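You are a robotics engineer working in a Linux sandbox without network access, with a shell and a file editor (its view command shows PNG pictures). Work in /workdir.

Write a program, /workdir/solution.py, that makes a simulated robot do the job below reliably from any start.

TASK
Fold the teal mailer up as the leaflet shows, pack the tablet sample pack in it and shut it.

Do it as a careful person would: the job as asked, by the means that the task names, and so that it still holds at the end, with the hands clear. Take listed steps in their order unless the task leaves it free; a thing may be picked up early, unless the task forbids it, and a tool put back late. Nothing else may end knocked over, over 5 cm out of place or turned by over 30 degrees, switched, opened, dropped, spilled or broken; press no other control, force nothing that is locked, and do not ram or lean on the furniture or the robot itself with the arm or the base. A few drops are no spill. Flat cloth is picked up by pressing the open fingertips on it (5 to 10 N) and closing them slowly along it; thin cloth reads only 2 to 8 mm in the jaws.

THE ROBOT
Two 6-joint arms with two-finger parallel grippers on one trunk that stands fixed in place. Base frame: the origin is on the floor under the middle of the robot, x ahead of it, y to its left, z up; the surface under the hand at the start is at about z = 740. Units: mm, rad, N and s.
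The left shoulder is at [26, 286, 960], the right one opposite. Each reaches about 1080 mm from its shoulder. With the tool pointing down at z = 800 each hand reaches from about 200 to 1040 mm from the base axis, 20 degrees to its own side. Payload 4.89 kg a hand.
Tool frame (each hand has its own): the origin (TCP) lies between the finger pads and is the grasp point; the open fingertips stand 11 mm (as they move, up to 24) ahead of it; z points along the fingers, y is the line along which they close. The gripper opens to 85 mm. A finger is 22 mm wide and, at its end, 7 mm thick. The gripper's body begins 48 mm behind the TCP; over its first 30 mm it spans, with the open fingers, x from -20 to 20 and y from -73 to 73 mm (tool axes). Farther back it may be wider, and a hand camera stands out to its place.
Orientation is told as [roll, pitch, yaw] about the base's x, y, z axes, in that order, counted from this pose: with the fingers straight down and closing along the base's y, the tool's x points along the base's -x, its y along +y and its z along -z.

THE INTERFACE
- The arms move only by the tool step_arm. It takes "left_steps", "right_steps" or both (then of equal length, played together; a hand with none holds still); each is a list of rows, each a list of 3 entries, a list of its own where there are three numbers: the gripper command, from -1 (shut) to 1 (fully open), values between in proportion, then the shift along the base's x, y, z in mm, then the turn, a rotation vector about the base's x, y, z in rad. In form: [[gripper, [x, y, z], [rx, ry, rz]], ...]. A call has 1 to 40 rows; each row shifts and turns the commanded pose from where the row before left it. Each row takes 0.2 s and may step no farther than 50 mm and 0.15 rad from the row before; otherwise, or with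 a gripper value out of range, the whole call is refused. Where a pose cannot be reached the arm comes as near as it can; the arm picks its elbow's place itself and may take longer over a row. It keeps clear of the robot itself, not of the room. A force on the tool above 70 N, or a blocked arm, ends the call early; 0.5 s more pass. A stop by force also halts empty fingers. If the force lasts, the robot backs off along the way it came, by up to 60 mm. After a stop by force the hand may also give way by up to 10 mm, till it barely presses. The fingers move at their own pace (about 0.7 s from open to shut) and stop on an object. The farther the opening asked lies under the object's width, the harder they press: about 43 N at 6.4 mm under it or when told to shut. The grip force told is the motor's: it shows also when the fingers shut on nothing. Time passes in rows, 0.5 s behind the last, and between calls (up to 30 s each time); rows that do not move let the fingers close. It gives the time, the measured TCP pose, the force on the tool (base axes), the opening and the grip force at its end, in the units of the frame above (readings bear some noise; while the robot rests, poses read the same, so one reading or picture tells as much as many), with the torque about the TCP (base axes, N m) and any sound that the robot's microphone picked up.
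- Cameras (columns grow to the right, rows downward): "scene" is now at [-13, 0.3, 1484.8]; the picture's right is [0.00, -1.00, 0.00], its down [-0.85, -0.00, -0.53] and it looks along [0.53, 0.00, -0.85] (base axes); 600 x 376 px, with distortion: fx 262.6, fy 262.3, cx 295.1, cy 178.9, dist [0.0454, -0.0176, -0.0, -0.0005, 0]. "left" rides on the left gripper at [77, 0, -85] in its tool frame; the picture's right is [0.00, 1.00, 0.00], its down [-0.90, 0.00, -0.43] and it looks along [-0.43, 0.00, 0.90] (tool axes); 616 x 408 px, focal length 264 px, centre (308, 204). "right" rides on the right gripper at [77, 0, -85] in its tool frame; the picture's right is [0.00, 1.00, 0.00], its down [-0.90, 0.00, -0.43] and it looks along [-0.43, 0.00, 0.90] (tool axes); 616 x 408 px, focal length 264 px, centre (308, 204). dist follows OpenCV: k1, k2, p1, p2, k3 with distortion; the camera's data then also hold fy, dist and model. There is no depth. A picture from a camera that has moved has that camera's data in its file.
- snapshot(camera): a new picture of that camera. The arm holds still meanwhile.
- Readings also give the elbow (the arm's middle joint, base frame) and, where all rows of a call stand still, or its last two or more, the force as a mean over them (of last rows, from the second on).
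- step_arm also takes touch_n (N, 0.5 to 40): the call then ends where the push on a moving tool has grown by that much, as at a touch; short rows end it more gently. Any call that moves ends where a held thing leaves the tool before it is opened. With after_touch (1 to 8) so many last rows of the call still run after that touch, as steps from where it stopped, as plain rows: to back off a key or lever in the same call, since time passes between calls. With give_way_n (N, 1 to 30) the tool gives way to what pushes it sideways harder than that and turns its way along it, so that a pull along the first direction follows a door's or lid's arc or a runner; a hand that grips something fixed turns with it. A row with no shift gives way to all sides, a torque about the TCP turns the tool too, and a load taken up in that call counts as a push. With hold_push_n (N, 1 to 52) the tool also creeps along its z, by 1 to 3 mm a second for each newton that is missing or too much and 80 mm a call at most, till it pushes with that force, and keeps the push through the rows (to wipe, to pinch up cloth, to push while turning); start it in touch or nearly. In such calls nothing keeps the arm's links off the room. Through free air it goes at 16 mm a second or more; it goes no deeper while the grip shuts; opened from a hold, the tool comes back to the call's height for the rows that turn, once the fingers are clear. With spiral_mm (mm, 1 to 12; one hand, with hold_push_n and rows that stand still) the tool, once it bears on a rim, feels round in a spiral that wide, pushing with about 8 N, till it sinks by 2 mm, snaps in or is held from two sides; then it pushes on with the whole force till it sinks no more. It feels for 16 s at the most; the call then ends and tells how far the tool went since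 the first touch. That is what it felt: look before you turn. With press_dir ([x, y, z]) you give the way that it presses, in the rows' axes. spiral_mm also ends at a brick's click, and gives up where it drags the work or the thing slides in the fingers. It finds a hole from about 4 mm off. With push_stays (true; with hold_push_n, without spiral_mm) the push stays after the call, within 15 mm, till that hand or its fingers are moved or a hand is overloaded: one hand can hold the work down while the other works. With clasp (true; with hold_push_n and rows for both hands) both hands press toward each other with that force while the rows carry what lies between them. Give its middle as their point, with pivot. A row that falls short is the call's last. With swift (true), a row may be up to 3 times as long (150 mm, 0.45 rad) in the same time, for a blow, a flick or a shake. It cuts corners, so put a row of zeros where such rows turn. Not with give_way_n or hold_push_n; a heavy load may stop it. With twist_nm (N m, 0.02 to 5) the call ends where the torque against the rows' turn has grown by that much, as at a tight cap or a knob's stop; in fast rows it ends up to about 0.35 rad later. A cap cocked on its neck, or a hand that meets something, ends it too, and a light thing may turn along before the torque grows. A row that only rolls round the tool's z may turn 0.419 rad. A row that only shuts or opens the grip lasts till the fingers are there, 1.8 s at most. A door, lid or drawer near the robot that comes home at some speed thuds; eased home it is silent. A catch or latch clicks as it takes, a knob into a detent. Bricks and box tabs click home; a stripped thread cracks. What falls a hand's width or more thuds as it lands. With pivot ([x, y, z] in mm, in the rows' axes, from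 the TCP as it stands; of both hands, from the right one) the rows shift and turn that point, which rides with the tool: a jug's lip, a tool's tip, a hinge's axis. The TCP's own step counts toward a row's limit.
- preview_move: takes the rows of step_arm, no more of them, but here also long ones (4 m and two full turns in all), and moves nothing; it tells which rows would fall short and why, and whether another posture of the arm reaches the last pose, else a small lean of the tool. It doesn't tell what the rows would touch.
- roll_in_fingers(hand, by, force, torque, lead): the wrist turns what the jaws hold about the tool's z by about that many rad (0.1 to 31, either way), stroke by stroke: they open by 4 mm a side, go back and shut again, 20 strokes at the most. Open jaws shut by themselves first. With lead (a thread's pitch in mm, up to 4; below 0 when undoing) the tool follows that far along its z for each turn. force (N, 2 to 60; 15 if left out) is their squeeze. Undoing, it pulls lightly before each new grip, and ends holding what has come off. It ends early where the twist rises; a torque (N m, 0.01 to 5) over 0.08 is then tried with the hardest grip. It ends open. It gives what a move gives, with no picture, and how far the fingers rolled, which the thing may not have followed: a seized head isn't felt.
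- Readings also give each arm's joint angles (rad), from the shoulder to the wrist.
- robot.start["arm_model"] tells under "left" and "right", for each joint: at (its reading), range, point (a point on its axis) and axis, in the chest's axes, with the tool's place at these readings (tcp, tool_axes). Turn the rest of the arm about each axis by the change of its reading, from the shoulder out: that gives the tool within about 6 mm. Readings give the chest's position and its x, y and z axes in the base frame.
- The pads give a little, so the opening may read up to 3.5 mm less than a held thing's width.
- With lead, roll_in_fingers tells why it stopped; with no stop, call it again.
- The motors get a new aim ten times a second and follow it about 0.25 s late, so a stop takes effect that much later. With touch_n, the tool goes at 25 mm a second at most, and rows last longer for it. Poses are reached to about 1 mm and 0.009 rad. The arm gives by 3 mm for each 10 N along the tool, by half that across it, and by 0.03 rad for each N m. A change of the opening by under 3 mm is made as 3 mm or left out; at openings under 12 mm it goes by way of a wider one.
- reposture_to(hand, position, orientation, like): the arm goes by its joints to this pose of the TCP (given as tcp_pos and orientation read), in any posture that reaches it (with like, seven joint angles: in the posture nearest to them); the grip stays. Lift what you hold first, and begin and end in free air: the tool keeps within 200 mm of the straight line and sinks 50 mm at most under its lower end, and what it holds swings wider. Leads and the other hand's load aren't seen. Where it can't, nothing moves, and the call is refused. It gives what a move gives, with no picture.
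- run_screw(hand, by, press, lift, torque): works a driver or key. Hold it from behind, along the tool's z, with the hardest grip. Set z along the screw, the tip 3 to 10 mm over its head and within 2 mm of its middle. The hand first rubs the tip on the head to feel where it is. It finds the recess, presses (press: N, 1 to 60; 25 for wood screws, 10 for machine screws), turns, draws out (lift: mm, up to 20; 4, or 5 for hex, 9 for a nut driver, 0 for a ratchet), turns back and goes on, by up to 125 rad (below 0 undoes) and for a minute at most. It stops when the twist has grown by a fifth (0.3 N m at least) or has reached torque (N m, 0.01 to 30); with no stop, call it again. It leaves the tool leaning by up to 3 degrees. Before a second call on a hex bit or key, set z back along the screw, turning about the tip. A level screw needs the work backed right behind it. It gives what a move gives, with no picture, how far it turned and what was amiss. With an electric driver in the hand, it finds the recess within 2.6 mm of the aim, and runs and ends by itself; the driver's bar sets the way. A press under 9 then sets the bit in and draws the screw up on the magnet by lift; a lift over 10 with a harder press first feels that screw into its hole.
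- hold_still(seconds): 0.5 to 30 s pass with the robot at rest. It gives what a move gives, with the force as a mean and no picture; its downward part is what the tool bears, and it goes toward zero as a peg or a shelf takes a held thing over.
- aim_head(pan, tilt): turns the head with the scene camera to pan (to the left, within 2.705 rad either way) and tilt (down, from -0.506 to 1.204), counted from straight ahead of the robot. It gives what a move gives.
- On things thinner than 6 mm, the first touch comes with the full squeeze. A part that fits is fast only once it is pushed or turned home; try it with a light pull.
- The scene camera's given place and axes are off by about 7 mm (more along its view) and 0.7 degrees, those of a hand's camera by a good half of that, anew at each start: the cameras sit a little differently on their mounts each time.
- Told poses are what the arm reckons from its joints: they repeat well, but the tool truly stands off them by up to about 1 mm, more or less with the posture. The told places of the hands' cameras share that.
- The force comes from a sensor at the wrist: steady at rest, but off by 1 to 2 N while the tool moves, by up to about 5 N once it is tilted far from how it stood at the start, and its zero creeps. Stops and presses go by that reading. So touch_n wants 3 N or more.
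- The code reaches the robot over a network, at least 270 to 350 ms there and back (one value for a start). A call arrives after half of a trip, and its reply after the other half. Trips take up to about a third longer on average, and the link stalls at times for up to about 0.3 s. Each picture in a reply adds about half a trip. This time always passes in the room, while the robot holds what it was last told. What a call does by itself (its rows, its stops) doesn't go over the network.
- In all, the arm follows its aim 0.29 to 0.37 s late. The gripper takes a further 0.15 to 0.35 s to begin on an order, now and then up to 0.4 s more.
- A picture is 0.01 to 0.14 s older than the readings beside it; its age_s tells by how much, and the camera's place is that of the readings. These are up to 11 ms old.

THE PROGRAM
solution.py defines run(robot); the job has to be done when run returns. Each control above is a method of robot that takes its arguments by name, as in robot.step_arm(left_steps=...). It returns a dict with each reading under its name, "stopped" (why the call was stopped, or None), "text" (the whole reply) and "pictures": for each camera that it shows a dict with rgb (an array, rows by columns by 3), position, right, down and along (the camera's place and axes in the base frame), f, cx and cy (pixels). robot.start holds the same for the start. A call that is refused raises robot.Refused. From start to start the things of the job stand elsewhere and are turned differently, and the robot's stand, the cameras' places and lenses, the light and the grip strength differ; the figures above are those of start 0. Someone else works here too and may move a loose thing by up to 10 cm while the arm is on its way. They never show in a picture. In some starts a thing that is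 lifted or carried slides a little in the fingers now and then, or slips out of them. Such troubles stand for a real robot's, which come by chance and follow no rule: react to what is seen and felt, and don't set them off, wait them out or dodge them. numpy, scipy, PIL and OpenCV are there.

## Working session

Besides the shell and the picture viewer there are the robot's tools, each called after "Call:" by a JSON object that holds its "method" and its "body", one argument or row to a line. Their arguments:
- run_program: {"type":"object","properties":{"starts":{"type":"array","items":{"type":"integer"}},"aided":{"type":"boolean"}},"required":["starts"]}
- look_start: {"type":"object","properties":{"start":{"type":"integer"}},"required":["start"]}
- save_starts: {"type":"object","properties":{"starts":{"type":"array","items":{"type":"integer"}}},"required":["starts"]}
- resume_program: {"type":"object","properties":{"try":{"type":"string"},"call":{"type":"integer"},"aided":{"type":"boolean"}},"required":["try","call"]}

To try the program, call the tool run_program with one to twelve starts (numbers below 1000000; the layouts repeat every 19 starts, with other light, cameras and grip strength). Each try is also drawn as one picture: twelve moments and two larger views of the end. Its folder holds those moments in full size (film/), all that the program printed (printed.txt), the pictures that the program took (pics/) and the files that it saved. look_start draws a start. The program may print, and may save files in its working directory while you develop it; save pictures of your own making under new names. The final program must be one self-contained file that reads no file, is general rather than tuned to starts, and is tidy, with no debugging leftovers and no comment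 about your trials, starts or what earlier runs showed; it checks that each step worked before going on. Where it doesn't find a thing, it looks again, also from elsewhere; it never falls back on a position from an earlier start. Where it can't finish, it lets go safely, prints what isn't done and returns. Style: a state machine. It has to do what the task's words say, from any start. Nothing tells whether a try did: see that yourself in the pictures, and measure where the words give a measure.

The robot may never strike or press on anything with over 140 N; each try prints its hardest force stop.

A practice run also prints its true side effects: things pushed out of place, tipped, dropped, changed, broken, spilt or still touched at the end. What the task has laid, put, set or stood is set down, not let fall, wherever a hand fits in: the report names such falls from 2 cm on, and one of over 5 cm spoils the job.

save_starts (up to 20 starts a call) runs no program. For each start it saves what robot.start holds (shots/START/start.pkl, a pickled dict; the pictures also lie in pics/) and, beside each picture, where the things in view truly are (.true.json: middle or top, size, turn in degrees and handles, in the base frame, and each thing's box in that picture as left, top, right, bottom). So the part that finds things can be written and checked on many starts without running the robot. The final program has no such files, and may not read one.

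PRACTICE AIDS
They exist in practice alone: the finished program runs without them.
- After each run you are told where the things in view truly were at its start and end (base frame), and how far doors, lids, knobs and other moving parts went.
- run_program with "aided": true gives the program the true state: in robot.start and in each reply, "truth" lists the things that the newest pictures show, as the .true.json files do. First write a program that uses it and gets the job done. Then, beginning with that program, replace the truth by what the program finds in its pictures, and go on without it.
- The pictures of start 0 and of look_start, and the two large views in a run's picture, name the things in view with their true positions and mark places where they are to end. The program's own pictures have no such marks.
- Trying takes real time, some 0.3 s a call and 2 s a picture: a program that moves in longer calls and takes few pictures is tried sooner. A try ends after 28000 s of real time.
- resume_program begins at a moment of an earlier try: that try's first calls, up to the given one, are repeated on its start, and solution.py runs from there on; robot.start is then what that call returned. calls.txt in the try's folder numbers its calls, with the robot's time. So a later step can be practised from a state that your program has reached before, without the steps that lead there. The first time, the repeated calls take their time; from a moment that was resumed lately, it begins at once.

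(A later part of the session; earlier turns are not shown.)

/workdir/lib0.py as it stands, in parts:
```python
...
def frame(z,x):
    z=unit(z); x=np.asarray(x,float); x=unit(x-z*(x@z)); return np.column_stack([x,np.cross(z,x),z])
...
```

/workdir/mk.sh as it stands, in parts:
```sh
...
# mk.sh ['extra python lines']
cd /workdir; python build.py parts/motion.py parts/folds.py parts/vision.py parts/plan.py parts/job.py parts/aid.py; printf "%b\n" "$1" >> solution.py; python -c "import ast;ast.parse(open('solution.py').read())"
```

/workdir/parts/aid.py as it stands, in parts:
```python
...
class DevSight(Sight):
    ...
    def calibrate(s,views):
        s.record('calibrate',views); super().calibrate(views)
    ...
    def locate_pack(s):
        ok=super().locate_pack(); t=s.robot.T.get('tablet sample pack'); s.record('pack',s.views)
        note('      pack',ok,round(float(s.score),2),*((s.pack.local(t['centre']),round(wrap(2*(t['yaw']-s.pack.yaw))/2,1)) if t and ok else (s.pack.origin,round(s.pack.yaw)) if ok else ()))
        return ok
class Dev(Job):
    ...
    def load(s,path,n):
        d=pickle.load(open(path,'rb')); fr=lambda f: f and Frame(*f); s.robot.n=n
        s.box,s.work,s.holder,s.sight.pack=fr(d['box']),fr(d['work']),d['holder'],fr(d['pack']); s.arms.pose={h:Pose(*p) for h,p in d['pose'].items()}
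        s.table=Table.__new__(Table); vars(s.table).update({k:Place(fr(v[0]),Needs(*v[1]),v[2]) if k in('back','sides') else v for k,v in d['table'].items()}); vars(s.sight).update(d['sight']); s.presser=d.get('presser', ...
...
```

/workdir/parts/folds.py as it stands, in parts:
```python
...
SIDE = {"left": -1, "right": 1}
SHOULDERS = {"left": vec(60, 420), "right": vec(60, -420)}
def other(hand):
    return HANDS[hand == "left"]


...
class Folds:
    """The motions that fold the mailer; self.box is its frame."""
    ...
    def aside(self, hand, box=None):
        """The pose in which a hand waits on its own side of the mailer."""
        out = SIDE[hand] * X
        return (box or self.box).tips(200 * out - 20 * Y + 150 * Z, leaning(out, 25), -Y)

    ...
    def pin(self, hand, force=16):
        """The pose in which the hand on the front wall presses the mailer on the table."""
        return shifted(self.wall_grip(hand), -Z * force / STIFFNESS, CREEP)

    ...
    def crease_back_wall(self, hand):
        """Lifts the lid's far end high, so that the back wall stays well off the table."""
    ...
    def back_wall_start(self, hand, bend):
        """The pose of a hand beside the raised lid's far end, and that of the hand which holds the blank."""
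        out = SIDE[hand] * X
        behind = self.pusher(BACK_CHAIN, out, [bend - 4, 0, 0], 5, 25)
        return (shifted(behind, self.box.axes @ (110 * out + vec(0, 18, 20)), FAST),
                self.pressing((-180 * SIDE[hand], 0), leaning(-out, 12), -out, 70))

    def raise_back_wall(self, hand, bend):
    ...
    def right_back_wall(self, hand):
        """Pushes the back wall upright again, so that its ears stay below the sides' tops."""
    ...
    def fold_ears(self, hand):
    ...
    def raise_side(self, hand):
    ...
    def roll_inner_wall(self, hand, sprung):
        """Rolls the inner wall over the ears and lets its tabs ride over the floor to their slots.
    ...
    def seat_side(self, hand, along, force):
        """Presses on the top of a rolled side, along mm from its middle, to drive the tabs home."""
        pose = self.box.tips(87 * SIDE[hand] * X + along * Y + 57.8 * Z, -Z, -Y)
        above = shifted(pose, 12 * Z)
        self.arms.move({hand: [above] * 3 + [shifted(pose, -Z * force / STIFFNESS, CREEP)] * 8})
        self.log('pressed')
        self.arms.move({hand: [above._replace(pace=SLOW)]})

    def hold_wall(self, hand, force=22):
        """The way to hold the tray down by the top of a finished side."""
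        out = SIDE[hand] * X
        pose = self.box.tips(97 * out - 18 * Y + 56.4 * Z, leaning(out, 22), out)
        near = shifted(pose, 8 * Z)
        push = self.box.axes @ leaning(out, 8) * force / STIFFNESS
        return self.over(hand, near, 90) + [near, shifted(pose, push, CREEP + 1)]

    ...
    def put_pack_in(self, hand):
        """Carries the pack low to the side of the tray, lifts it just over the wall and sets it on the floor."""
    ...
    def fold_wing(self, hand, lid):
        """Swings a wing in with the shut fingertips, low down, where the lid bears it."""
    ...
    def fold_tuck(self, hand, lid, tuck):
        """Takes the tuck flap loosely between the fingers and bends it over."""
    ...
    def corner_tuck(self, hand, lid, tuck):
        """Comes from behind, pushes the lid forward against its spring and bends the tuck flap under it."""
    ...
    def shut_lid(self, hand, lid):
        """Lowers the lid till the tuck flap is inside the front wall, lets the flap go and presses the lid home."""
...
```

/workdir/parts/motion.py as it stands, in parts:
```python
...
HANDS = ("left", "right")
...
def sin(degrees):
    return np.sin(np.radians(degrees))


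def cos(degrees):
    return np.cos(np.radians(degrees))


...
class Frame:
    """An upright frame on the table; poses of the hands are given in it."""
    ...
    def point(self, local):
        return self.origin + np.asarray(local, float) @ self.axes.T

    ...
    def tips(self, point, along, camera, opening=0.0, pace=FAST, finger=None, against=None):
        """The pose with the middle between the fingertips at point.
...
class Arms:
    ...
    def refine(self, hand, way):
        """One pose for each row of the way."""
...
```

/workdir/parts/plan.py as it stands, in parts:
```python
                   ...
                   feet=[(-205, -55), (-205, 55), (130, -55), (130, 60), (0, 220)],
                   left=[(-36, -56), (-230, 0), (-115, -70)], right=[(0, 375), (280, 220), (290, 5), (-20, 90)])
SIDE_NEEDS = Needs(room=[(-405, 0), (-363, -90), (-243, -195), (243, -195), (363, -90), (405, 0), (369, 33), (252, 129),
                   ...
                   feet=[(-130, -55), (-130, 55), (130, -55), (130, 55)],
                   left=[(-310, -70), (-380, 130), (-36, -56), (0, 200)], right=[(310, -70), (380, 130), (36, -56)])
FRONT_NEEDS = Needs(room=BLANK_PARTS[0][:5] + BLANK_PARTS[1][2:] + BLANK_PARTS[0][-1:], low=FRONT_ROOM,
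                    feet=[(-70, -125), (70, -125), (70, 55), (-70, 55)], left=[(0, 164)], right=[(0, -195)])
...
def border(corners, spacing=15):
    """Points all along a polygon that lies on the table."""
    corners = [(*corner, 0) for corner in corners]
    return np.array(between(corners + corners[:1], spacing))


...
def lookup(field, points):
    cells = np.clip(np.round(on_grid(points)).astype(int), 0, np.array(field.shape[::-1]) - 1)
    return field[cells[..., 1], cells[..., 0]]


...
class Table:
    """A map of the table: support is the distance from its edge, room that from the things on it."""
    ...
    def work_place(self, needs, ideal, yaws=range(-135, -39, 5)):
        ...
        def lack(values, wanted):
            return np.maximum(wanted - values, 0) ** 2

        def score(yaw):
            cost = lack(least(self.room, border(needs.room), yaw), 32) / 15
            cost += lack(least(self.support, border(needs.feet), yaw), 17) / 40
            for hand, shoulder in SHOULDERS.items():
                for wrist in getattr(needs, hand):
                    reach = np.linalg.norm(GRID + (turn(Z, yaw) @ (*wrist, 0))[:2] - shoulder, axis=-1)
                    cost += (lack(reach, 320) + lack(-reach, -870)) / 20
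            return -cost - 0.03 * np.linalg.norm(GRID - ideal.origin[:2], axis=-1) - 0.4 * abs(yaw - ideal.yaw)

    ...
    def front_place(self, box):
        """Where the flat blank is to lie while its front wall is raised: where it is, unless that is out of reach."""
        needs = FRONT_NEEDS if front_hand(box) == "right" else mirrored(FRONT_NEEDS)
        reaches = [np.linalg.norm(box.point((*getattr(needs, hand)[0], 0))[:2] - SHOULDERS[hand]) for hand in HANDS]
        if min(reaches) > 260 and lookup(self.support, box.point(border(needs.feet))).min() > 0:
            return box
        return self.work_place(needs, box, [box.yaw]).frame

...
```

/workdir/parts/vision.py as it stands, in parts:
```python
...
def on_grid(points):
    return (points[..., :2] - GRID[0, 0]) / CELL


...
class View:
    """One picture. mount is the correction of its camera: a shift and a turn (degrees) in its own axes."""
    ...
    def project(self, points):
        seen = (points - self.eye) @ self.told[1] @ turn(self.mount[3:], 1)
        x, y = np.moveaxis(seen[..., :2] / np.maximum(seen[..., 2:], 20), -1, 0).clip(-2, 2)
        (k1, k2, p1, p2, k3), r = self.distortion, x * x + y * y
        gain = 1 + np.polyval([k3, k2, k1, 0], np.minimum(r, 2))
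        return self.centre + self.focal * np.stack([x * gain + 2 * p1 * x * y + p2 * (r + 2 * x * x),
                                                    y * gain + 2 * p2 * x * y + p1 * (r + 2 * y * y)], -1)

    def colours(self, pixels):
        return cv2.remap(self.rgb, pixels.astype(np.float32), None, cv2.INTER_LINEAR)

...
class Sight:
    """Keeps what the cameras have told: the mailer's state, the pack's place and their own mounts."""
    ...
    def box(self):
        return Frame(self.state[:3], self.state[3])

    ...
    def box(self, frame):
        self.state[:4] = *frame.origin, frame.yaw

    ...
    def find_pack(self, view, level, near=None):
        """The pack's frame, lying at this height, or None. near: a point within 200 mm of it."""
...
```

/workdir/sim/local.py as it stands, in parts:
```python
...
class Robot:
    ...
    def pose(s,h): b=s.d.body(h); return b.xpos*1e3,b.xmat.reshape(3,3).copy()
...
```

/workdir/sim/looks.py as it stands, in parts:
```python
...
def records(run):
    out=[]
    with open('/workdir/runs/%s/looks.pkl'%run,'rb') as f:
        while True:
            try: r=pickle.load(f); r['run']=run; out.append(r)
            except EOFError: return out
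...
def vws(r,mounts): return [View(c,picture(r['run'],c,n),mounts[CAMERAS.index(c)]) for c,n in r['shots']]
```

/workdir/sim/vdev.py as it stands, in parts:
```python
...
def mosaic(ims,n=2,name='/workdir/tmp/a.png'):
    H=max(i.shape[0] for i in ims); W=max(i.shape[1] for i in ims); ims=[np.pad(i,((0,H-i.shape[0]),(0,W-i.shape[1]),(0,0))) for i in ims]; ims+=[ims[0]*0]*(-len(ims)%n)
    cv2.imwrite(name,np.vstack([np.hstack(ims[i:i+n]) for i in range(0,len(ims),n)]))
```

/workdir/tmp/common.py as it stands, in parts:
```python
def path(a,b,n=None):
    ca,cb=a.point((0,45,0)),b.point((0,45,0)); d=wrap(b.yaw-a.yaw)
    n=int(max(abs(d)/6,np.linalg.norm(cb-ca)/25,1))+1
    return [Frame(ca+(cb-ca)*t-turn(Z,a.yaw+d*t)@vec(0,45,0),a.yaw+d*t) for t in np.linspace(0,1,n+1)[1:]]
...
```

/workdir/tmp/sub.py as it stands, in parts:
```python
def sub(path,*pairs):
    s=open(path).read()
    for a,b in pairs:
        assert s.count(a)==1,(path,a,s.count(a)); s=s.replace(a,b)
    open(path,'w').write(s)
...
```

View /workdir/tmp/a.png

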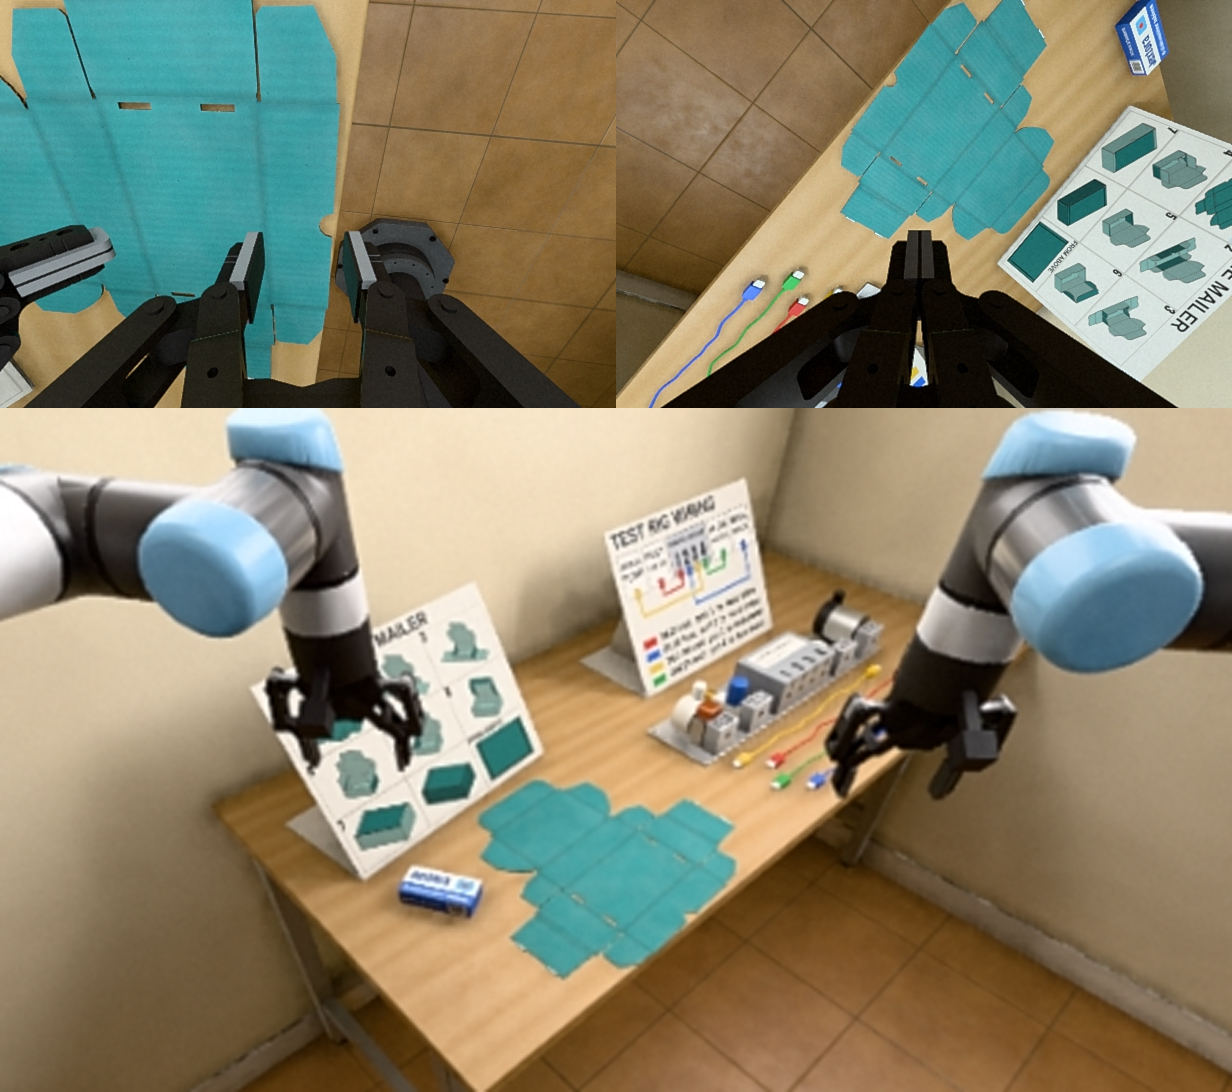

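```bash
cd /workdir && cat sim/p3.py | head -50; cat sim/wrists.py | head -40; cat tmp/sub.py; sed -n 1,80p sim/world.py; ls shots | tr '\n' ' '
```

```text
from vdev import *
from plan import *
import world,json
ims=[]
for s in eval(sys.argv[1]):
    S=Sight(None); p=pickle.load(open(f'/workdir/shots/{s}/start.pkl','rb'))['pictures']['scene']; v=View('scene',p,S.mounts[0])
    S.calibrate([v]); S.pack=S.find_pack(v,740); tb=Table(S,[v])
    G=np.stack(np.meshgrid(np.arange(500,1100,1.),np.arange(-400,400,1.)),-1); im=v.colours(v.project(np.dstack([G,np.full(G.shape[:2],740.)])))[...,::-1].astype('u1').copy()
    R=cv2.remap(tb.room,on_grid(G).astype('f4'),None,1); im[abs(R)<1]=(0,0,255)
    a,b=np.array(world.LEAF[s%19])-(500,-400); cv2.line(im,a.tolist(),b.tolist(),(255,0,0))
    cv2.polylines(im,[(tb.back.frame.point(border(tb.back.needs.room))[:,:2]-(500,-400)).astype('i4')],1,(0,255,255))
    ims.append(np.ascontiguousarray(im.transpose(1,0,2)[::-1,::-1]))
mosaic(ims,2)
import sys; sys.path[:0]=['/workdir/sim','/workdir/parts']
from job import *
class Rob:
    start={h+k:v for h in HANDS for k,v in(('_orientation',[0,0,0]),('_tcp_pos',[0,0,200]),('_gripper_width',3),('_contact_force',[0,0,10]))}
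class A(Arms):
    def move(s,ways,holding=None):
        for h,w in ways.items():
            for p in s.refine(h,w): s.rec[h].append(p.tcp-242*p.axes[:,2]); s.pose[h]=p
    def wait(s,t): pass
    def measured(s,h): return s.pose[h] if hasattr(s,'pose') else super().measured(h)
    def width(s,h): return 3 if not getattr(s,'pk',0) else 50
f=Folds(A(Rob)); f.box=Frame((0,0,0),0)
def stage(name,fn,init):
    f.arms.pose=init(); f.arms.rec={h:[] for h in HANDS}; fn()
    for h,P in f.arms.rec.items():
        if P:
            P=np.array(P); H=cv2.convexHull(P[:,:2].astype('f4'),returnPoints=False).ravel(); Q=cv2.approxPolyDP(P[H,:2].astype('f4'),15,True)[:,0]
            print(name,h,[tuple(P[np.linalg.norm(P[:,:2]-q,axis=1).argmin()].round().astype(int).tolist()) for q in Q])
asd=lambda:{h:f.aside(h) for h in HANDS}
hold=lambda h:(lambda:{h:f.pin(h),other(h):f.aside(other(h))})
def fw():
    w,b,hh=f.front_wall_start('right',X); return {'right':b,'left':hh}
stage('front',lambda:f.raise_front_wall('right',X,0),fw)
stage('back',lambda:f.raise_back_wall('right'),hold('left'))
stage('ears',lambda:f.fold_ears('right'),hold('left'))
stage('straight',lambda:f.right_back_wall('left'),hold('right'))
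stage('side',lambda:f.roll_side('right'),hold('left'))
stage('holdwall',lambda:f.arms.move({'right':f.hold_wall('right')}),asd)
stage('wing',lambda:f.fold_wing('right',0),hold('left'))
stage('tuck',lambda:f.fold_tuck('left',0),asd)
stage('shut',lambda:f.shut_lid('left',-4),asd)
def sub(path,*pairs):
    s=open(path).read()
    for a,b in pairs:
        assert s.count(a)==1,(path,a,s.count(a)); s=s.replace(a,b)
    open(path,'w').write(s)
def between(path,a,b,new):
    s=open(path).read(); i=s.index(a); j=s.index(b,i) if b else len(s); open(path,'w').write(s[:i]+new+s[j:])
import sys,json,pickle,time; sys.path[:0]=['/workdir/sim','/workdir/parts']
import local; from local import mujoco, S as SS
from job import *
np.set_printoptions(precision=1,suppress=True,linewidth=200)
LEAF={0:((725,64),(775,-361)),1:((692,94),(689,-328)),2:((714,92),(728,-347)),3:((690,295),(1015,45)),4:((656,94),(683,-333)),5:((711,61),(769,-361)),6:((694,56),(783,-361)),7:((819,125),(819,-314)),8:((728,69),(725,-356)),9:((650,92),(728,-328)),10:((775,56),(781,-375)),11:((789,292),(781,-139)),12:((822,183),(828,-239)),13:((714,-75),(733,-494)),14:((678,47),(675,-378)),15:((769,-97),(733,-522)),16:((719,131),(756,-303)),17:((669,72),(675,-353)),18:((744,-56),(744,-486))}
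class World(local.Robot):
    def __init__(s,n,seed=0,shift=(0,0,0)):
        st=pickle.load(open(f'/workdir/shots/{n}/start.pkl','rb')); T={}
        for c in CAMERAS: T.update({t['name']:t for t in json.load(open(f'/workdir/shots/{n}/pics/000_{c}.true.json'))['things']})
        m,k=T['teal mailer'],T['tablet sample pack']; s.scene={a:b for a,b in st['pictures']['scene'].items() if a not in('dist','rgb')}
        sg=Sight(None); v=View('scene',st['pictures']['scene'],sg.mounts[0]); sg.calibrate([v]); d=vec(*m['centre'][:2],0)-vec(*sg.state[:2],0); pk=sg.find_pack(v,740)
        tex=v.from_above(740).clip(0,255).astype('u1'); hole=cv2.dilate(v.shadow(sg.model.faces(sg.state)+[pack_corners(pk)],740),disc(15))
        tex=cv2.inpaint(tex,hole,3,cv2.INPAINT_TELEA); s.tex=cv2.warpAffine(tex,np.array([[1,0,d[0]/CELL],[0,1,d[1]/CELL]]),tex.shape[1::-1])
        ex=''
        def box(name,c,size,yaw=0,lean=0):
            q=Rotation.from_euler('ZY',[yaw,lean],degrees=True); return f'<geom name="OBS {name}" type="box" pos="{SS(vec(*c)+q.apply([0,0,size[2]/2]))}" size="{SS(vec(*size)/2)}" quat="{SS(np.roll(q.as_quat(),1),1)}" contype="0" conaffinity="0" group="2"/>'
        a,b=np.array(LEAF[n%19],float); ex+=box('leaflet',(*((a+b)/2+d[:2]),740),(2,430,265),np.degrees(np.arctan2(*(a-b)[::-1]))-90,15)
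        if 'yellow plug' in T:
            x,y,_=T['yellow plug']['centre']; ex+=box('plate',(x+105,y-150,740),(140,390,5))+box('rig',(x+105,y-170,740),(90,330,95))+box('plugs',(x-60,y-150,740),(140,345,14))+box('sign',(x+235,y-200,740),(2,310,220),0,15)
        ex+=box('platform',(-100,0,700),(520,1200,95))
        super().__init__(vec(*m['centre'][:2])+shift[:2],m['yaw']+shift[2],(*k['centre'][:2],k['yaw']),extra=ex)
        for h in HANDS:
            s.p[h]=vec(*st[h+'_tcp_pos']); s.aim(h,s.p[h],local.R0); a=s.m.joint(h+'0').qposadr[0]; s.d.qpos[a:a+7]=s.m.qpos_spring[a:a+7]; s.q[h]=vec(*st[h+'_joint angles'])
        s.tick(.1); s.start=s.reply(); s.mounts=(np.random.default_rng(n+seed).normal(size=18)*Sight.MOUNT_SPREAD*.6).reshape(3,6); s.check(); s.notes={}
    def aim_head(s,pan,tilt): return s.reply()
    def snapshot(s,camera):
        m,d=s.m,s.d
        if camera=='scene': p=dict(s.scene); W,H=600,376
        else:
            t,R=s.pose(camera); p=dict(position=t+R@[77,0,-85],right=R@[0,1,0],down=R@unit([-.9026,0,-.4305]),along=R@unit([-.4305,0,.9026]),f=264.5,cx=308,cy=204); W,H=616,408
        p['rgb']=np.zeros((H,W,3)); v=View(camera,p,s.mounts[CAMERAS.index(camera)]); R=v.told[1]@turn(v.mount[3:],1); eye=v.eye
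        a,b=np.meshgrid((np.arange(W)-v.centre[0])/v.focal[0],(np.arange(H)-v.centre[1])/v.focal[1]); V=np.dstack([a,b,a*0+1])@R.T
        P=eye+V*((740-eye[2])/np.minimum(V[...,2:],-.01)); im=cv2.remap(s.tex,on_grid(P).astype('f4'),None,1,borderValue=(120,85,45)).astype('f4')
        def hull(i):
            c=m.geom_aabb[i,:3]+m.geom_aabb[i,3:]*np.array([(x,y,z) for x in(-1,1) for y in(-1,1) for z in(-1,1)]); return v.project((d.geom_xpos[i]+c@d.geom_xmat[i].reshape(3,3).T)*1e3)
        mask=cv2.dilate(painted(im.shape,[hull(i) for i,n in enumerate(s.N) if n in local.PAN or n=='pack']),np.ones((15,15),'u1'))>0
        U=V[mask]/np.linalg.norm(V[mask],axis=1)[:,None]; N=len(U)
        if N:
            g=np.zeros(N,np.int32); t=np.zeros(N); n=np.zeros(N*3); o=eye+R[:,2]*(8 if camera!='scene' else 0)*0
            if camera!='scene': own=m.geom(camera+' camera').id; m.geom_group[own]=3
            mujoco.mj_multiRay(m,d,o/1e3,U.ravel(),np.array([1,0,0,0,0,0],'u1'),1,-1,g,t,n,N,10); n=n.reshape(-1,3)
            if camera!='scene': m.geom_group[own]=0
            card=np.array([x in local.PAN for x in s.N])[g]; face=abs((d.geom_xmat[g].reshape(-1,3,3).transpose(0,2,1)@n[...,None])[...,0])
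            face=abs((d.xmat[m.geom_bodyid[g]].reshape(-1,3,3)[:,:,2]*n).sum(1))>.7
            col=np.where(card[:,None],np.where(face[:,None],vec(45,160,155)*(.5+.5*abs(n[:,2:])),vec(110,80,50)),vec(25,20,18))
            col[g==m.geom('pack').id]=(70,100,190); col[g<=0]=im[mask][g<=0]; im[mask]=col
        p['rgb']=cv2.GaussianBlur(im,(0,0),.7).clip(0,255).astype('u1'); s.last=p['rgb']; s.tick(.3)
        return {'pictures':{camera:p}}
SH={'front':'F','back':'B','lid':'lid','tuck':'tuck','front wall':'F','back wall':'B','tuck flap':'tuck'}
def short(n): return SH.get(n) or n[0].upper()+''.join(w[0] for w in n.split()[1:])
TN={'front':'front wall','back':'back wall','tuck':'tuck flap','lid':'lid'}
for h in HANDS:
    for a,b in(('front ear',)*2,('back ear',)*2,('wing','lid wing'),('outer','outer wall'),('top','wall top'),('inner','inner wall')): TN[h+' '+a]=h+' '+b
class DevSight(Sight):
    verbose=1
    def note(s,st,found,missing,tag):
        r=s.robot; t=r.reply()['truth'][-2]; A=r.angles(); e=Frame(st[:3],st[3]).local(t['centre'])[:2]
        bad=' '.join('%s %.0f/%.0f'%(short(n),a,A[TN[n]]) for n,a in zip(s.model.names[1:],st[4:]) if abs(a-A[TN[n]])>4)
        if s.verbose>1 or (s.verbose and (bad or abs(e).max()>1 or missing>.1*found)): print('      see',tag,e,round(wrap(t['yaw']-st[3]),1),found,missing,bad)
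class Dev(Job):
    verbose=0; stop=None; keep=None
    def __init__(s,r): super().__init__(r); s.sight=DevSight(r)
    def log(s,tag):
        r=s.robot; t=r.reply()['truth'][-2]
        if tag[0]=='=' and s.keep: s.keep(s,tag)
        if s.box and (s.verbose or tag[0] in '=T' or tag[:4] in('work','marg','insi')):
            print('%5.1f %-9s'%(r.d.time,tag),*['%s%s'%(h[0],np.round(r.force(h)@s.box.axes).astype(int).tolist()) for h in HANDS if s.verbose],*([np.round(s.box.local(t['centre']),1).tolist(),round(wrap(t['yaw']-s.box.yaw),1),' '.join('%s=%.0f'%(short(k),v) for k,v in r.angles().items() if abs(v)>1)] if s.verbose else []))
        if not s.verbose: r.notes={k:v for k,v in r.notes.items() if re.search('OBS|HANDS|UNREACH|margin|singular|L[0-9]|camera|pack',k[1])}
        if r.notes and not s.verbose: print('      before',tag,end='')
        r.report(); r.tag=tag
        if tag==s.stop: raise KeyboardInterrupt
if __name__=='__main__':
    for n in eval(sys.argv[1]):
        print('#### layout',n); t=time.time(); r=World(n); j=Dev(r); j.verbose=int(sys.argv[2]); j.stop=sys.argv[3] if sys.argv[3:] else None
        try: j.run()
        except KeyboardInterrupt: pass
        print('sim %.0f real %.0f peak %.0f'%(r.d.time,time.time()-t,r.peak),flush=True)
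0 1 10 11 114 12 13 133 14 15 152 16 17 171 18 19 190 2 20 209 21 22 23 24 25 26 27 28 29 3 30 31 32 33 34 35 36 37 38 4 41 5 57 6 60 7 76 8 9 95 
```

```bash
cd /workdir && cat > sim/dry.py <<'E'
"""Dry run of the folds in the box frame: poses per stage and hand; exact shoulder-to-wrist span."""
import sys; sys.path[:0]=['/workdir/sim','/workdir/parts']
from job import *
np.set_printoptions(precision=1,suppress=True,linewidth=200)
class Rob:
    start={h+k:v for h in HANDS for k,v in(('_orientation',[0,0,0]),('_tcp_pos',[0,0,200]),('_gripper_width',3),('_contact_force',[0,0,10]))}
class A(Arms):
    def move(s,ways,holding=None):
        for h,w in ways.items():
            for p in s.refine(h,w): s.rec[h].append(np.r_[p.tcp-242*p.axes[:,2],p.axes[:,2]]); s.pose[h]=p
    def wait(s,t): pass
    def measured(s,h): return s.pose[h] if hasattr(s,'pose') else super().measured(h)
    def width(s,h): return 3
    def squeeze(s,h): return 2
f=Folds(A(Rob)); f.box=Frame((0,0,0),-90); f.check_pack_held=lambda h:0
ST={}
def stage(name,fn,init):
    f.arms.pose=init(); f.arms.rec={h:[] for h in HANDS}; fn()
    for h,P in f.arms.rec.items():
        if P: P=np.array(P); ST[name,h]=np.hstack([P[:,:3]@f.box.axes,P[:,3:]@f.box.axes])
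asd=lambda:{h:f.aside(h) for h in HANDS}
hold=lambda h:(lambda:{h:f.pin(h),other(h):f.aside(other(h))})
for h in HANDS:
    o=other(h)
    stage('back%s crease'%h,lambda:f.crease_back_wall(h),hold(o))
    stage('back%s wall'%h,lambda:f.raise_back_wall(h,31),lambda:dict(zip((h,o),f.back_wall_start(h,31))))
    stage('sides ears '+h,lambda:f.fold_ears(h),hold(o))
    stage('sides side '+h,lambda:(f.raise_side(h),f.roll_inner_wall(h,False),f.seat_side(h,0,35)),hold(o))
    stage('sides wing '+h,lambda:f.fold_wing(h,0),hold(o))
stage('sides straight',lambda:f.right_back_wall('left'),hold('right'))
stage('sides holdwall',lambda:f.arms.move({'right':f.hold_wall('right')}),asd)
stage('sides pack',lambda:f.put_pack_in('left'),lambda:dict(asd(),left=f.box.tips((-215,-10,30),-Z,-X)))
stage('sides tuck',lambda:f.fold_tuck('left',0,0),asd)
stage('sides shut',lambda:f.shut_lid('left',f.corner_tuck('left',-4,40)),asd)
def span(hand,frame,P):
    W=P[:,:3]@frame.axes.T+(*frame.origin[:2],740); a=P[:,3:]@frame.axes.T; d=W[:,:2]-SHOULDERS[hand]; D=np.hypot(*d.T)
    r=np.sqrt(np.maximum(D*D-134**2,1)); th=np.arctan2(d[:,1],d[:,0])-SIDE[hand]*np.arctan2(134,r)
    ar=a[:,0]*np.cos(th)+a[:,1]*np.sin(th); n=np.hypot(ar,a[:,2])
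    return np.hypot(r+100*a[:,2]/n,W[:,2]-960-100*ar/n)
def report(prefix,frame):
    out=[]
    for (n,h),P in ST.items():
        if n.startswith(prefix):
            s=span(h,frame,P)
            if s.min()<175 or s.max()>795: out.append('%s/%s %.0f..%.0f'%(n[len(prefix)+1:],h[0],s.min(),s.max()))
    return out
if __name__=='__main__':
    for (n,h),P in ST.items():
        H=cv2.convexHull(P[:,:2].astype('f4'),returnPoints=False).ravel(); Q=cv2.approxPolyDP(P[H,:2].astype('f4'),15,True)[:,0]
        print(n,h[0],[tuple(P[np.linalg.norm(P[:,:2]-q,axis=1).argmin(),:3].round().astype(int).tolist()) for q in Q])
    print(report('sides',Frame((551,-30,0),-43)),report('sides',Frame((475,-5,0),-80)))
E
cd sim && python dry.py; cat vdev.py | head -20
```

```text
backleft crease l [(-352, 208, 288), (-313, 22, 369), (-262, -13, 302), (-262, 234, 176)]
backleft crease r [(119, -70, 309), (36, -56, 292)]
backleft wall l [(0, 374, 329), (-210, 386, 322), (-312, -20, 391), (20, 83, 273), (20, 316, 262)]
backleft wall r [(312, -20, 391), (234, 0, 301)]
sides ears left l [(-307, 102, 190), (-352, 102, 250), (-368, -90, 251), (-323, -90, 191), (-263, -29, 190), (-263, 29, 190)]
sides side left l [(-80, 0, 278), (-434, 0, 260)]
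sides side left r [(67, -57, 297), (36, -56, 292)]
sides wing left l [(-312, -20, 391), (-290, 47, 221), (-342, 91, 221), (-412, 91, 261)]
backright crease l [(-119, -70, 309), (-36, -56, 292)]
backright crease r [(262, 234, 176), (262, -13, 302), (313, 22, 369), (352, 208, 288)]
backright wall l [(-234, 0, 301), (-312, -20, 391)]
backright wall r [(312, -20, 391), (210, 386, 322), (0, 374, 329), (-20, 316, 262), (-20, 83, 273)]
sides ears right r [(368, -90, 251), (352, 102, 250), (307, 102, 190), (263, 29, 190), (263, -29, 190), (323, -90, 191)]
sides side right l [(-36, -56, 292), (-67, -56, 297)]
sides side right r [(434, 0, 260), (80, 0, 278)]
sides wing right r [(412, 91, 261), (342, 91, 221), (290, 47, 221), (312, -20, 391)]
sides straight l [(-402, 156, 175), (-334, 17, 353), (-292, 154, 175)]
sides holdwall r [(302, -20, 386), (195, -18, 293)]
sides pack l [(0, -68, 352), (0, -17, 279), (-312, -20, 391)]
sides tuck l [(0, -133, 281), (0, 56, 506), (-312, -20, 437)]
sides shut l [(0, 251, 464), (-312, -20, 437), (0, -220, 263)]
['side left/l 121..477', 'wing left/l 174..315', 'wing right/r 649..810'] ['ears left/l 144..358']
import sys,pickle,time; sys.path[:0]=['/workdir/parts']
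from vision import *
np.set_printoptions(precision=1,suppress=True,linewidth=200)
M=Model(); CAMS=('left','right','scene')
TN={'front':'front wall','back':'back wall','tuck':'tuck flap','lid':'lid'}
for h in HANDS:
    for a,b in(('front ear',)*2,('back ear',)*2,('wing','lid wing'),('outer','outer wall'),('top','wall top'),('inner','inner wall')): TN[h+' '+a]=h+' '+b
def rd(f): return pickle.load(open('/workdir/runs/'+f+'.pkl','rb'))
def true_state(*rs):
    T={t['name']:t for r in rs for t in r['truth']}; m=T['teal mailer']
    return vec(*m['centre'][:2],740,m['yaw'],*[T.get('teal mailer '+TN[n],{}).get('now',np.nan) for n in M.names[1:]])
def views(rs,mounts): return [View(c,p,mounts[CAMS.index(c)]) for r in rs for c,p in r['pictures'].items()]
W0=np.diag(vec(4,4,4,.4,.4,.4,4,4,4,.4,.4,.4,7,7,10,.7,.7,.7)**-2)
def draw(st,v,k=2,reach=2):
    im=cv2.resize(v.rgb[:,:,::-1].astype('u1'),None,fx=k,fy=k,interpolation=cv2.INTER_CUBIC); e=match_edges(M,st,v,reach); P=v.project(M.edge_points(st)[e.index])
    for p,t,f,m in zip(P,e.target,e.found,e.missing):
        cv2.circle(im,tuple(((p+.5)*k).astype(int).tolist()),2,(0,255,255) if f else (0,0,255) if m else (255,0,255),-1)
    return im
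def mosaic(ims,n=2,name='/workdir/tmp/a.png'):
    H=max(i.shape[0] for i in ims); W=max(i.shape[1] for i in ims); ims=[np.pad(i,((0,H-i.shape[0]),(0,W-i.shape[1]),(0,0))) for i in ims]; ims+=[ims[0]*0]*(-len(ims)%n)
```

```bash
cd /workdir && cp -r parts tmp/parts_029 && python - <<'E'
import sys; sys.path.insert(0,'tmp')
from sub import *
sub('parts/plan.py',
("left=[(-36, -56), (-230, 0), (-115, -70)], right=[(0, 375), (280, 220), (290, 5), (-20, 90)])",
 "left=[(-36, -56), (-234, 0), (-119, -70)], right=[(0, 375), (210, 386), (350, 210), (290, 5), (-20, 85)])"),
("left=[(-310, -70), (-380, 130), (-36, -56), (0, 200)], right=[(310, -70), (380, 130), (36, -56)])",
 "left=[(-368, -90), (-434, 0), (-405, 150), (0, -220), (0, 250)], right=[(368, -90), (434, 0), (412, 90)])"),
("cost += (lack(reach, 320) + lack(-reach, -870)) / 20","cost += (lack(reach, 315) + lack(-reach, -880)) / 10"))
E
cat > sim/places.py <<'E'
from dry import *
import pickle,json
from vdev import mosaic
ims=[]
for s in eval(sys.argv[1]):
    S=Sight(None); p=pickle.load(open(f'/workdir/shots/{s}/start.pkl','rb'))['pictures']['scene']; v=View('scene',p,S.mounts[0])
    try: S.calibrate([v])
    except Trouble as e: print(s,e); continue
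    S.pack=S.find_pack(v,740)
    if not S.pack: print(s,'no pack'); S.pack=Frame((400,300,740),0)
    tb=Table(S,[v]); b=S.box; fp=tb.front_place(b)
    d=lambda pl:'%s %.0f sc%.0f room %.0f sup %.0f'%(pl.frame.origin[:2].astype(int),pl.frame.yaw,pl.score,lookup(tb.room,pl.frame.point(border(pl.needs.room))).min(),lookup(tb.support,pl.frame.point(border(pl.needs.feet))).min())
    print(s,'front sup %.0f'%lookup(tb.support,b.point(border(FRONT_NEEDS.feet))).min(),'slide %s'%(fp.origin-b.origin)[:2] if fp is not b else '','|',tb.back_hand[0],d(tb.back),report('back'+tb.back_hand,tb.back.frame),'|',d(tb.sides),report('sides',tb.sides.frame),flush=True)
    G=np.stack(np.meshgrid(np.arange(100,1100,2.),np.arange(-650,550,2.)),-1); im=v.colours(v.project(np.dstack([G,np.full(G.shape[:2],740.)])))[...,::-1].astype('u1').copy()
    for F,c in((tb.room,(0,0,255)),(tb.support,(255,0,0))): im[abs(cv2.remap(F,on_grid(G).astype('f4'),None,1))<2]=c
    px=lambda P:((P[:,:2]-(100,-650))/2).astype('i4')
    for pl,c in((tb.back,(0,255,255)),(tb.sides,(255,0,255))):
        cv2.polylines(im,[px(pl.frame.point(border(pl.needs.room))),px(pl.frame.point(border(pl.needs.feet)))],1,c)
    cv2.polylines(im,[px(fp.point(border(FRONT_NEEDS.feet)))],1,(255,255,255))
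    im=np.ascontiguousarray(im.transpose(1,0,2)[::-1,::-1]); cv2.putText(im,str(s),(5,25),0,.9,(0,255,0),2); ims.append(im)
if sys.argv[2:]: mosaic(ims,3,sys.argv[2])
E
cd sim; export OMP_NUM_THREADS=1 OPENBLAS_NUM_THREADS=1; (python places.py "range(0,10)" > ../tmp/r1.txt 2>&1 & python places.py "range(10,19)" > ../tmp/r2.txt 2>&1; wait); cat ../tmp/r1.txt ../tmp/r2.txt
```

```text
0 front sup 20  | r [ 380 -105] -90 sc-1 room 32 sup 30 [] | [465 -80] -90 sc-1 room 32 sup 116 []
1 front sup 120  | r [360 -50] -90 sc-2 room 30 sup 60 [] | [465  35] -90 sc-3 room 35 sup 125 []
2 front sup 80  | r [350 -20] -90 sc-3 room 30 sup 15 [] | [465 -20] -90 sc-1 room 65 sup 95 []
3 front sup -18 slide [12.6 -1.2] | l [ 630 -100] -40 sc-45 room 25 sup -8 [] | [625 -45] -55 sc-8 room 80 sup 17 ['wing right/r 658..813']
4 front sup 111  | r [ 320 -145] -80 sc-16 room 21 sup 25 [] | [465  -5] -90 sc-8 room 35 sup 125 []
5 front sup 90  | r [390 -90] -90 sc-1 room 35 sup 35 [] | [465 -85] -90 sc-0 room 32 sup 109 []
6 front sup 70  | r [ 370 -115] -90 sc-2 room 32 sup 20 [] | [465 -90] -90 sc-1 room 32 sup 115 []
7 front sup -40 slide [48.5  2.2] | r [420 -90] -90 sc-0 room 50 sup 15 [] | [490 -50] -90 sc-1 room 32 sup 85 []
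8 front sup 90  | r [370 -90] -90 sc-2 room 35 sup 70 [] | [465 -40] -90 sc-2 room 35 sup 115 []
9 front sup 25  | r [340 -80] -85 sc-8 room 25 sup 15 [] | [465  55] -90 sc-6 room 35 sup 120 []
10 front sup -45 slide [51.6 80.7] | r [400 -90] -90 sc-1 room 35 sup 40 [] | [470 -90] -90 sc-0 room 33 sup 110 []
11 front sup 25  | r [420 -10] -90 sc-2 room 35 sup 65 [] | [470  65] -90 sc-2 room 32 sup 115 []
12 front sup 160  | r [425  -5] -90 sc-3 room 35 sup 20 [] | [495  55] -90 sc-2 room 32 sup 90 []
13 front sup 30  | r [360 -50] -90 sc-2 room 30 sup 40 [] | [465 -50] -90 sc-1 room 40 sup 115 []
14 front sup 115  | r [330  20] -90 sc-8 room 25 sup 15 [] | [465  20] -90 sc-2 room 65 sup 90 []
15 front sup 70  | r [405 -90] -90 sc-0 room 35 sup 50 [] | [470 -90] -90 sc-0 room 32 sup 115 []
16 front sup 135  | r [370 -90] -90 sc-2 room 35 sup 70 [] | [465  -5] -90 sc-3 room 35 sup 125 []
17 front sup 90  | r [320 -15] -85 sc-10 room 25 sup 45 [] | [490   0] -85 sc-3 room 30 sup 125 []
18 front sup -30 slide [40.7  0.5] | r [400 -90] -90 sc-1 room 35 sup 55 [] | [465 -80] -90 sc-0 room 32 sup 120 []
```

```bash
cd /workdir && cat sim/looks.py; cat sim/replay.py
```

```text
import sys,pickle,time,json,glob; sys.path[:0]=['/workdir/parts','/workdir/sim']
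from vdev import *
from PIL import Image
SH={'front':'F','back':'B','lid':'lid','tuck':'tuck'}
def short(n): return SH.get(n) or n[0].upper()+''.join(w[0] for w in n.split()[1:])
def records(run):
    out=[]
    with open('/workdir/runs/%s/looks.pkl'%run,'rb') as f:
        while True:
            try: r=pickle.load(f); r['run']=run; out.append(r)
            except EOFError: return out
import functools
@functools.cache
def picmap(run):
    calls=[int(l.split()[0]) for l in open('/workdir/runs/%s/calls.txt'%run) if 'snapshot' in l]
    pics=sorted(p[:-4] for p in glob.glob('/workdir/runs/%s/pics/*.png'%run) if '/000_' not in p); assert len(calls)==len(pics),(len(calls),len(pics))
    return dict(zip(calls,pics))
def picture(run,cam,call):
    b=picmap(run)[call]; assert b.endswith(cam); d=json.load(open(b+'.json')); d['rgb']=np.array(Image.open(b+'.png').convert('RGB')); return d
def angles(r): T=r['truth']; return {n:T['teal mailer '+v]['now'] for n,v in TN.items() if 'now' in T.get('teal mailer '+v,{})}
def truth_state(r,fallback):
    s=fallback.copy(); m=r['truth'].get('teal mailer')
    if m: s[[0,1,3]]=*m['centre'][:2],m['yaw']
    for n,a in angles(r).items(): s[M.slot(n)]=a
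    return s
def vws(r,mounts): return [View(c,picture(r['run'],c,n),mounts[CAMERAS.index(c)]) for c,n in r['shots']]
from looks import *
import vision
NEW={'outer':89.5,'top':93,'inner':86.5}
class R(Sight):
    def snap(s,cameras=None): s.views=vws(s.r,s.mounts); return s.views
    def note(s,st,f,m,tag): s.last=(f,m,tag)
def replay(run,only=None,quiet=False):
    g=R(None); out=[]
    for r in records(run):
        g.r=r
        if r['kind']=='calibrate':
            if len(r['shots'])>1: g.state=r['state'].copy(); g.state[2]=740; g.calibrate(vws(r,g.mounts))
            continue
        if r['kind']!='look' or only and not any(o in r['tag'] for o in only): continue
        g.state=r['state'].copy(); g.state[2]=740; g.fixed=list(r['fixed']); doubts=list(r['doubts']); A=angles(r)
        dn=[n for d in doubts for n in d[0]]
        for h in HANDS:
            if g.bend(h+' outer')>80: g.expect({h+' '+k:v for k,v in NEW.items()})
            if g.bend(h+' wing')>80 and h+' wing' not in dn: g.fix({h+' wing':95})
            if g.bend('front')>60 and abs(g.bend(h+' front ear'))<3 and h+' front ear' not in dn: g.expect({h+' front ear':-7})
        doubts=[(n,[tuple(NEW.values()) if tuple(np.atleast_1d(x))==(90,86,94) else x for x in o]) for n,o in doubts]
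        t0=time.process_time(); ok=True
        try: g.look(None,doubts)
        except Trouble: ok=False
        t=r['truth'].get('teal mailer'); e=np.append(g.box.local(t['centre'])[:2],wrap(t['yaw']-g.state[3])); out.append(e)
        bad=' '.join('%s %.0f/%.0f'%(short(n),a,A[n]) for n,a in zip(M.names[1:],g.state[4:]) if n in A and abs(a-A[n])>4)
        if not quiet or bad or not ok or np.abs(e).max()>2.2 or g.last[2]>1: print(run[4:],r['shots'][0][1],r['tag'],len(r['shots']),'' if ok else 'FAIL',e,*g.last,'%.1fs'%(time.process_time()-t0),bad,flush=True)
    print(run,'mean',np.mean(out,0),'sd',np.std(out,0))
if __name__=='__main__':
    for run in sys.argv[1].split(','): replay(run if '_' in run else '028_start'+run,sys.argv[2:],True)
```

```bash
cd /workdir && cat > sim/places2.py <<'E'
from dry import *
from looks import records,vws,mosaic
ims=[]
for run in sys.argv[1].split(','):
    R=records(run); r=[r for r in R if r['kind']=='calibrate'][-1]; k=[r for r in R if r['kind']=='pack'][0]
    S=Sight(None); S.state=k['state'].copy(); S.state[2]=740; S.mounts[:]=k['mounts']; V=[v for v in vws(r,S.mounts) if v.camera=='scene']; S.views=vws(k,S.mounts); S.locate_pack(); v=V[-1]
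    tb=Table(S,V); b=S.box; fp=tb.front_place(b)
    d=lambda pl:'%s %.0f sc%.0f room %.0f sup %.0f'%(pl.frame.origin[:2].astype(int),pl.frame.yaw,pl.score,lookup(tb.room,pl.frame.point(border(pl.needs.room))).min(),lookup(tb.support,pl.frame.point(border(pl.needs.feet))).min())
    print(run,'front sup %.0f'%lookup(tb.support,b.point(border(FRONT_NEEDS.feet))).min(),'slide %s'%(fp.origin-b.origin)[:2] if fp is not b else '','|',tb.back_hand[0],d(tb.back),report('back'+tb.back_hand,tb.back.frame),'|',d(tb.sides),report('sides',tb.sides.frame),flush=True)
    G=np.stack(np.meshgrid(np.arange(100,1100,1.6),np.arange(-650,450,1.6)),-1); im=v.colours(v.project(np.dstack([G,np.full(G.shape[:2],740.)])))[...,::-1].astype('u1').copy()
    for F,c in((tb.room,(0,0,255)),(tb.support,(255,0,0))): im[abs(cv2.remap(F,on_grid(G).astype('f4'),None,1))<2]=c
    px=lambda P:((P[:,:2]-(100,-650))/1.6).astype('i4')
    for pl,c in((tb.back,(0,255,255)),(tb.sides,(255,0,255))):
        cv2.polylines(im,[px(pl.frame.point(border(pl.needs.room))),px(pl.frame.point(border(pl.needs.feet)))],1,c)
    cv2.polylines(im,[px(fp.point(border(FRONT_NEEDS.feet)))],1,(255,255,255))
    im=np.ascontiguousarray(im.transpose(1,0,2)[::-1,::-1]); cv2.putText(im,run,(5,25),0,.9,(0,255,0),2); ims.append(im)
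mosaic(ims,2)
E
cd sim; python places2.py 029_start3,029_start4,029_start9,029_start10
```

```text
029_start3 front sup -17 slide [16.3 -6.8] | l [ 655 -145] -40 sc-45 room 27 sup -8 [] | [625 -65] -55 sc-8 room 80 sup 17 ['wing right/r 655..812']
029_start4 front sup 112  | r [ 320 -145] -80 sc-16 room 21 sup 30 [] | [460   0] -90 sc-9 room 35 sup 125 []
029_start9 front sup 25  | r [340 -85] -85 sc-11 room 25 sup 5 [] | [465  50] -90 sc-6 room 35 sup 120 []
029_start10 front sup -40 slide [50.7 77.7] | r [395 -90] -90 sc-1 room 35 sup 35 [] | [465 -90] -90 sc-0 room 32 sup 105 []
```

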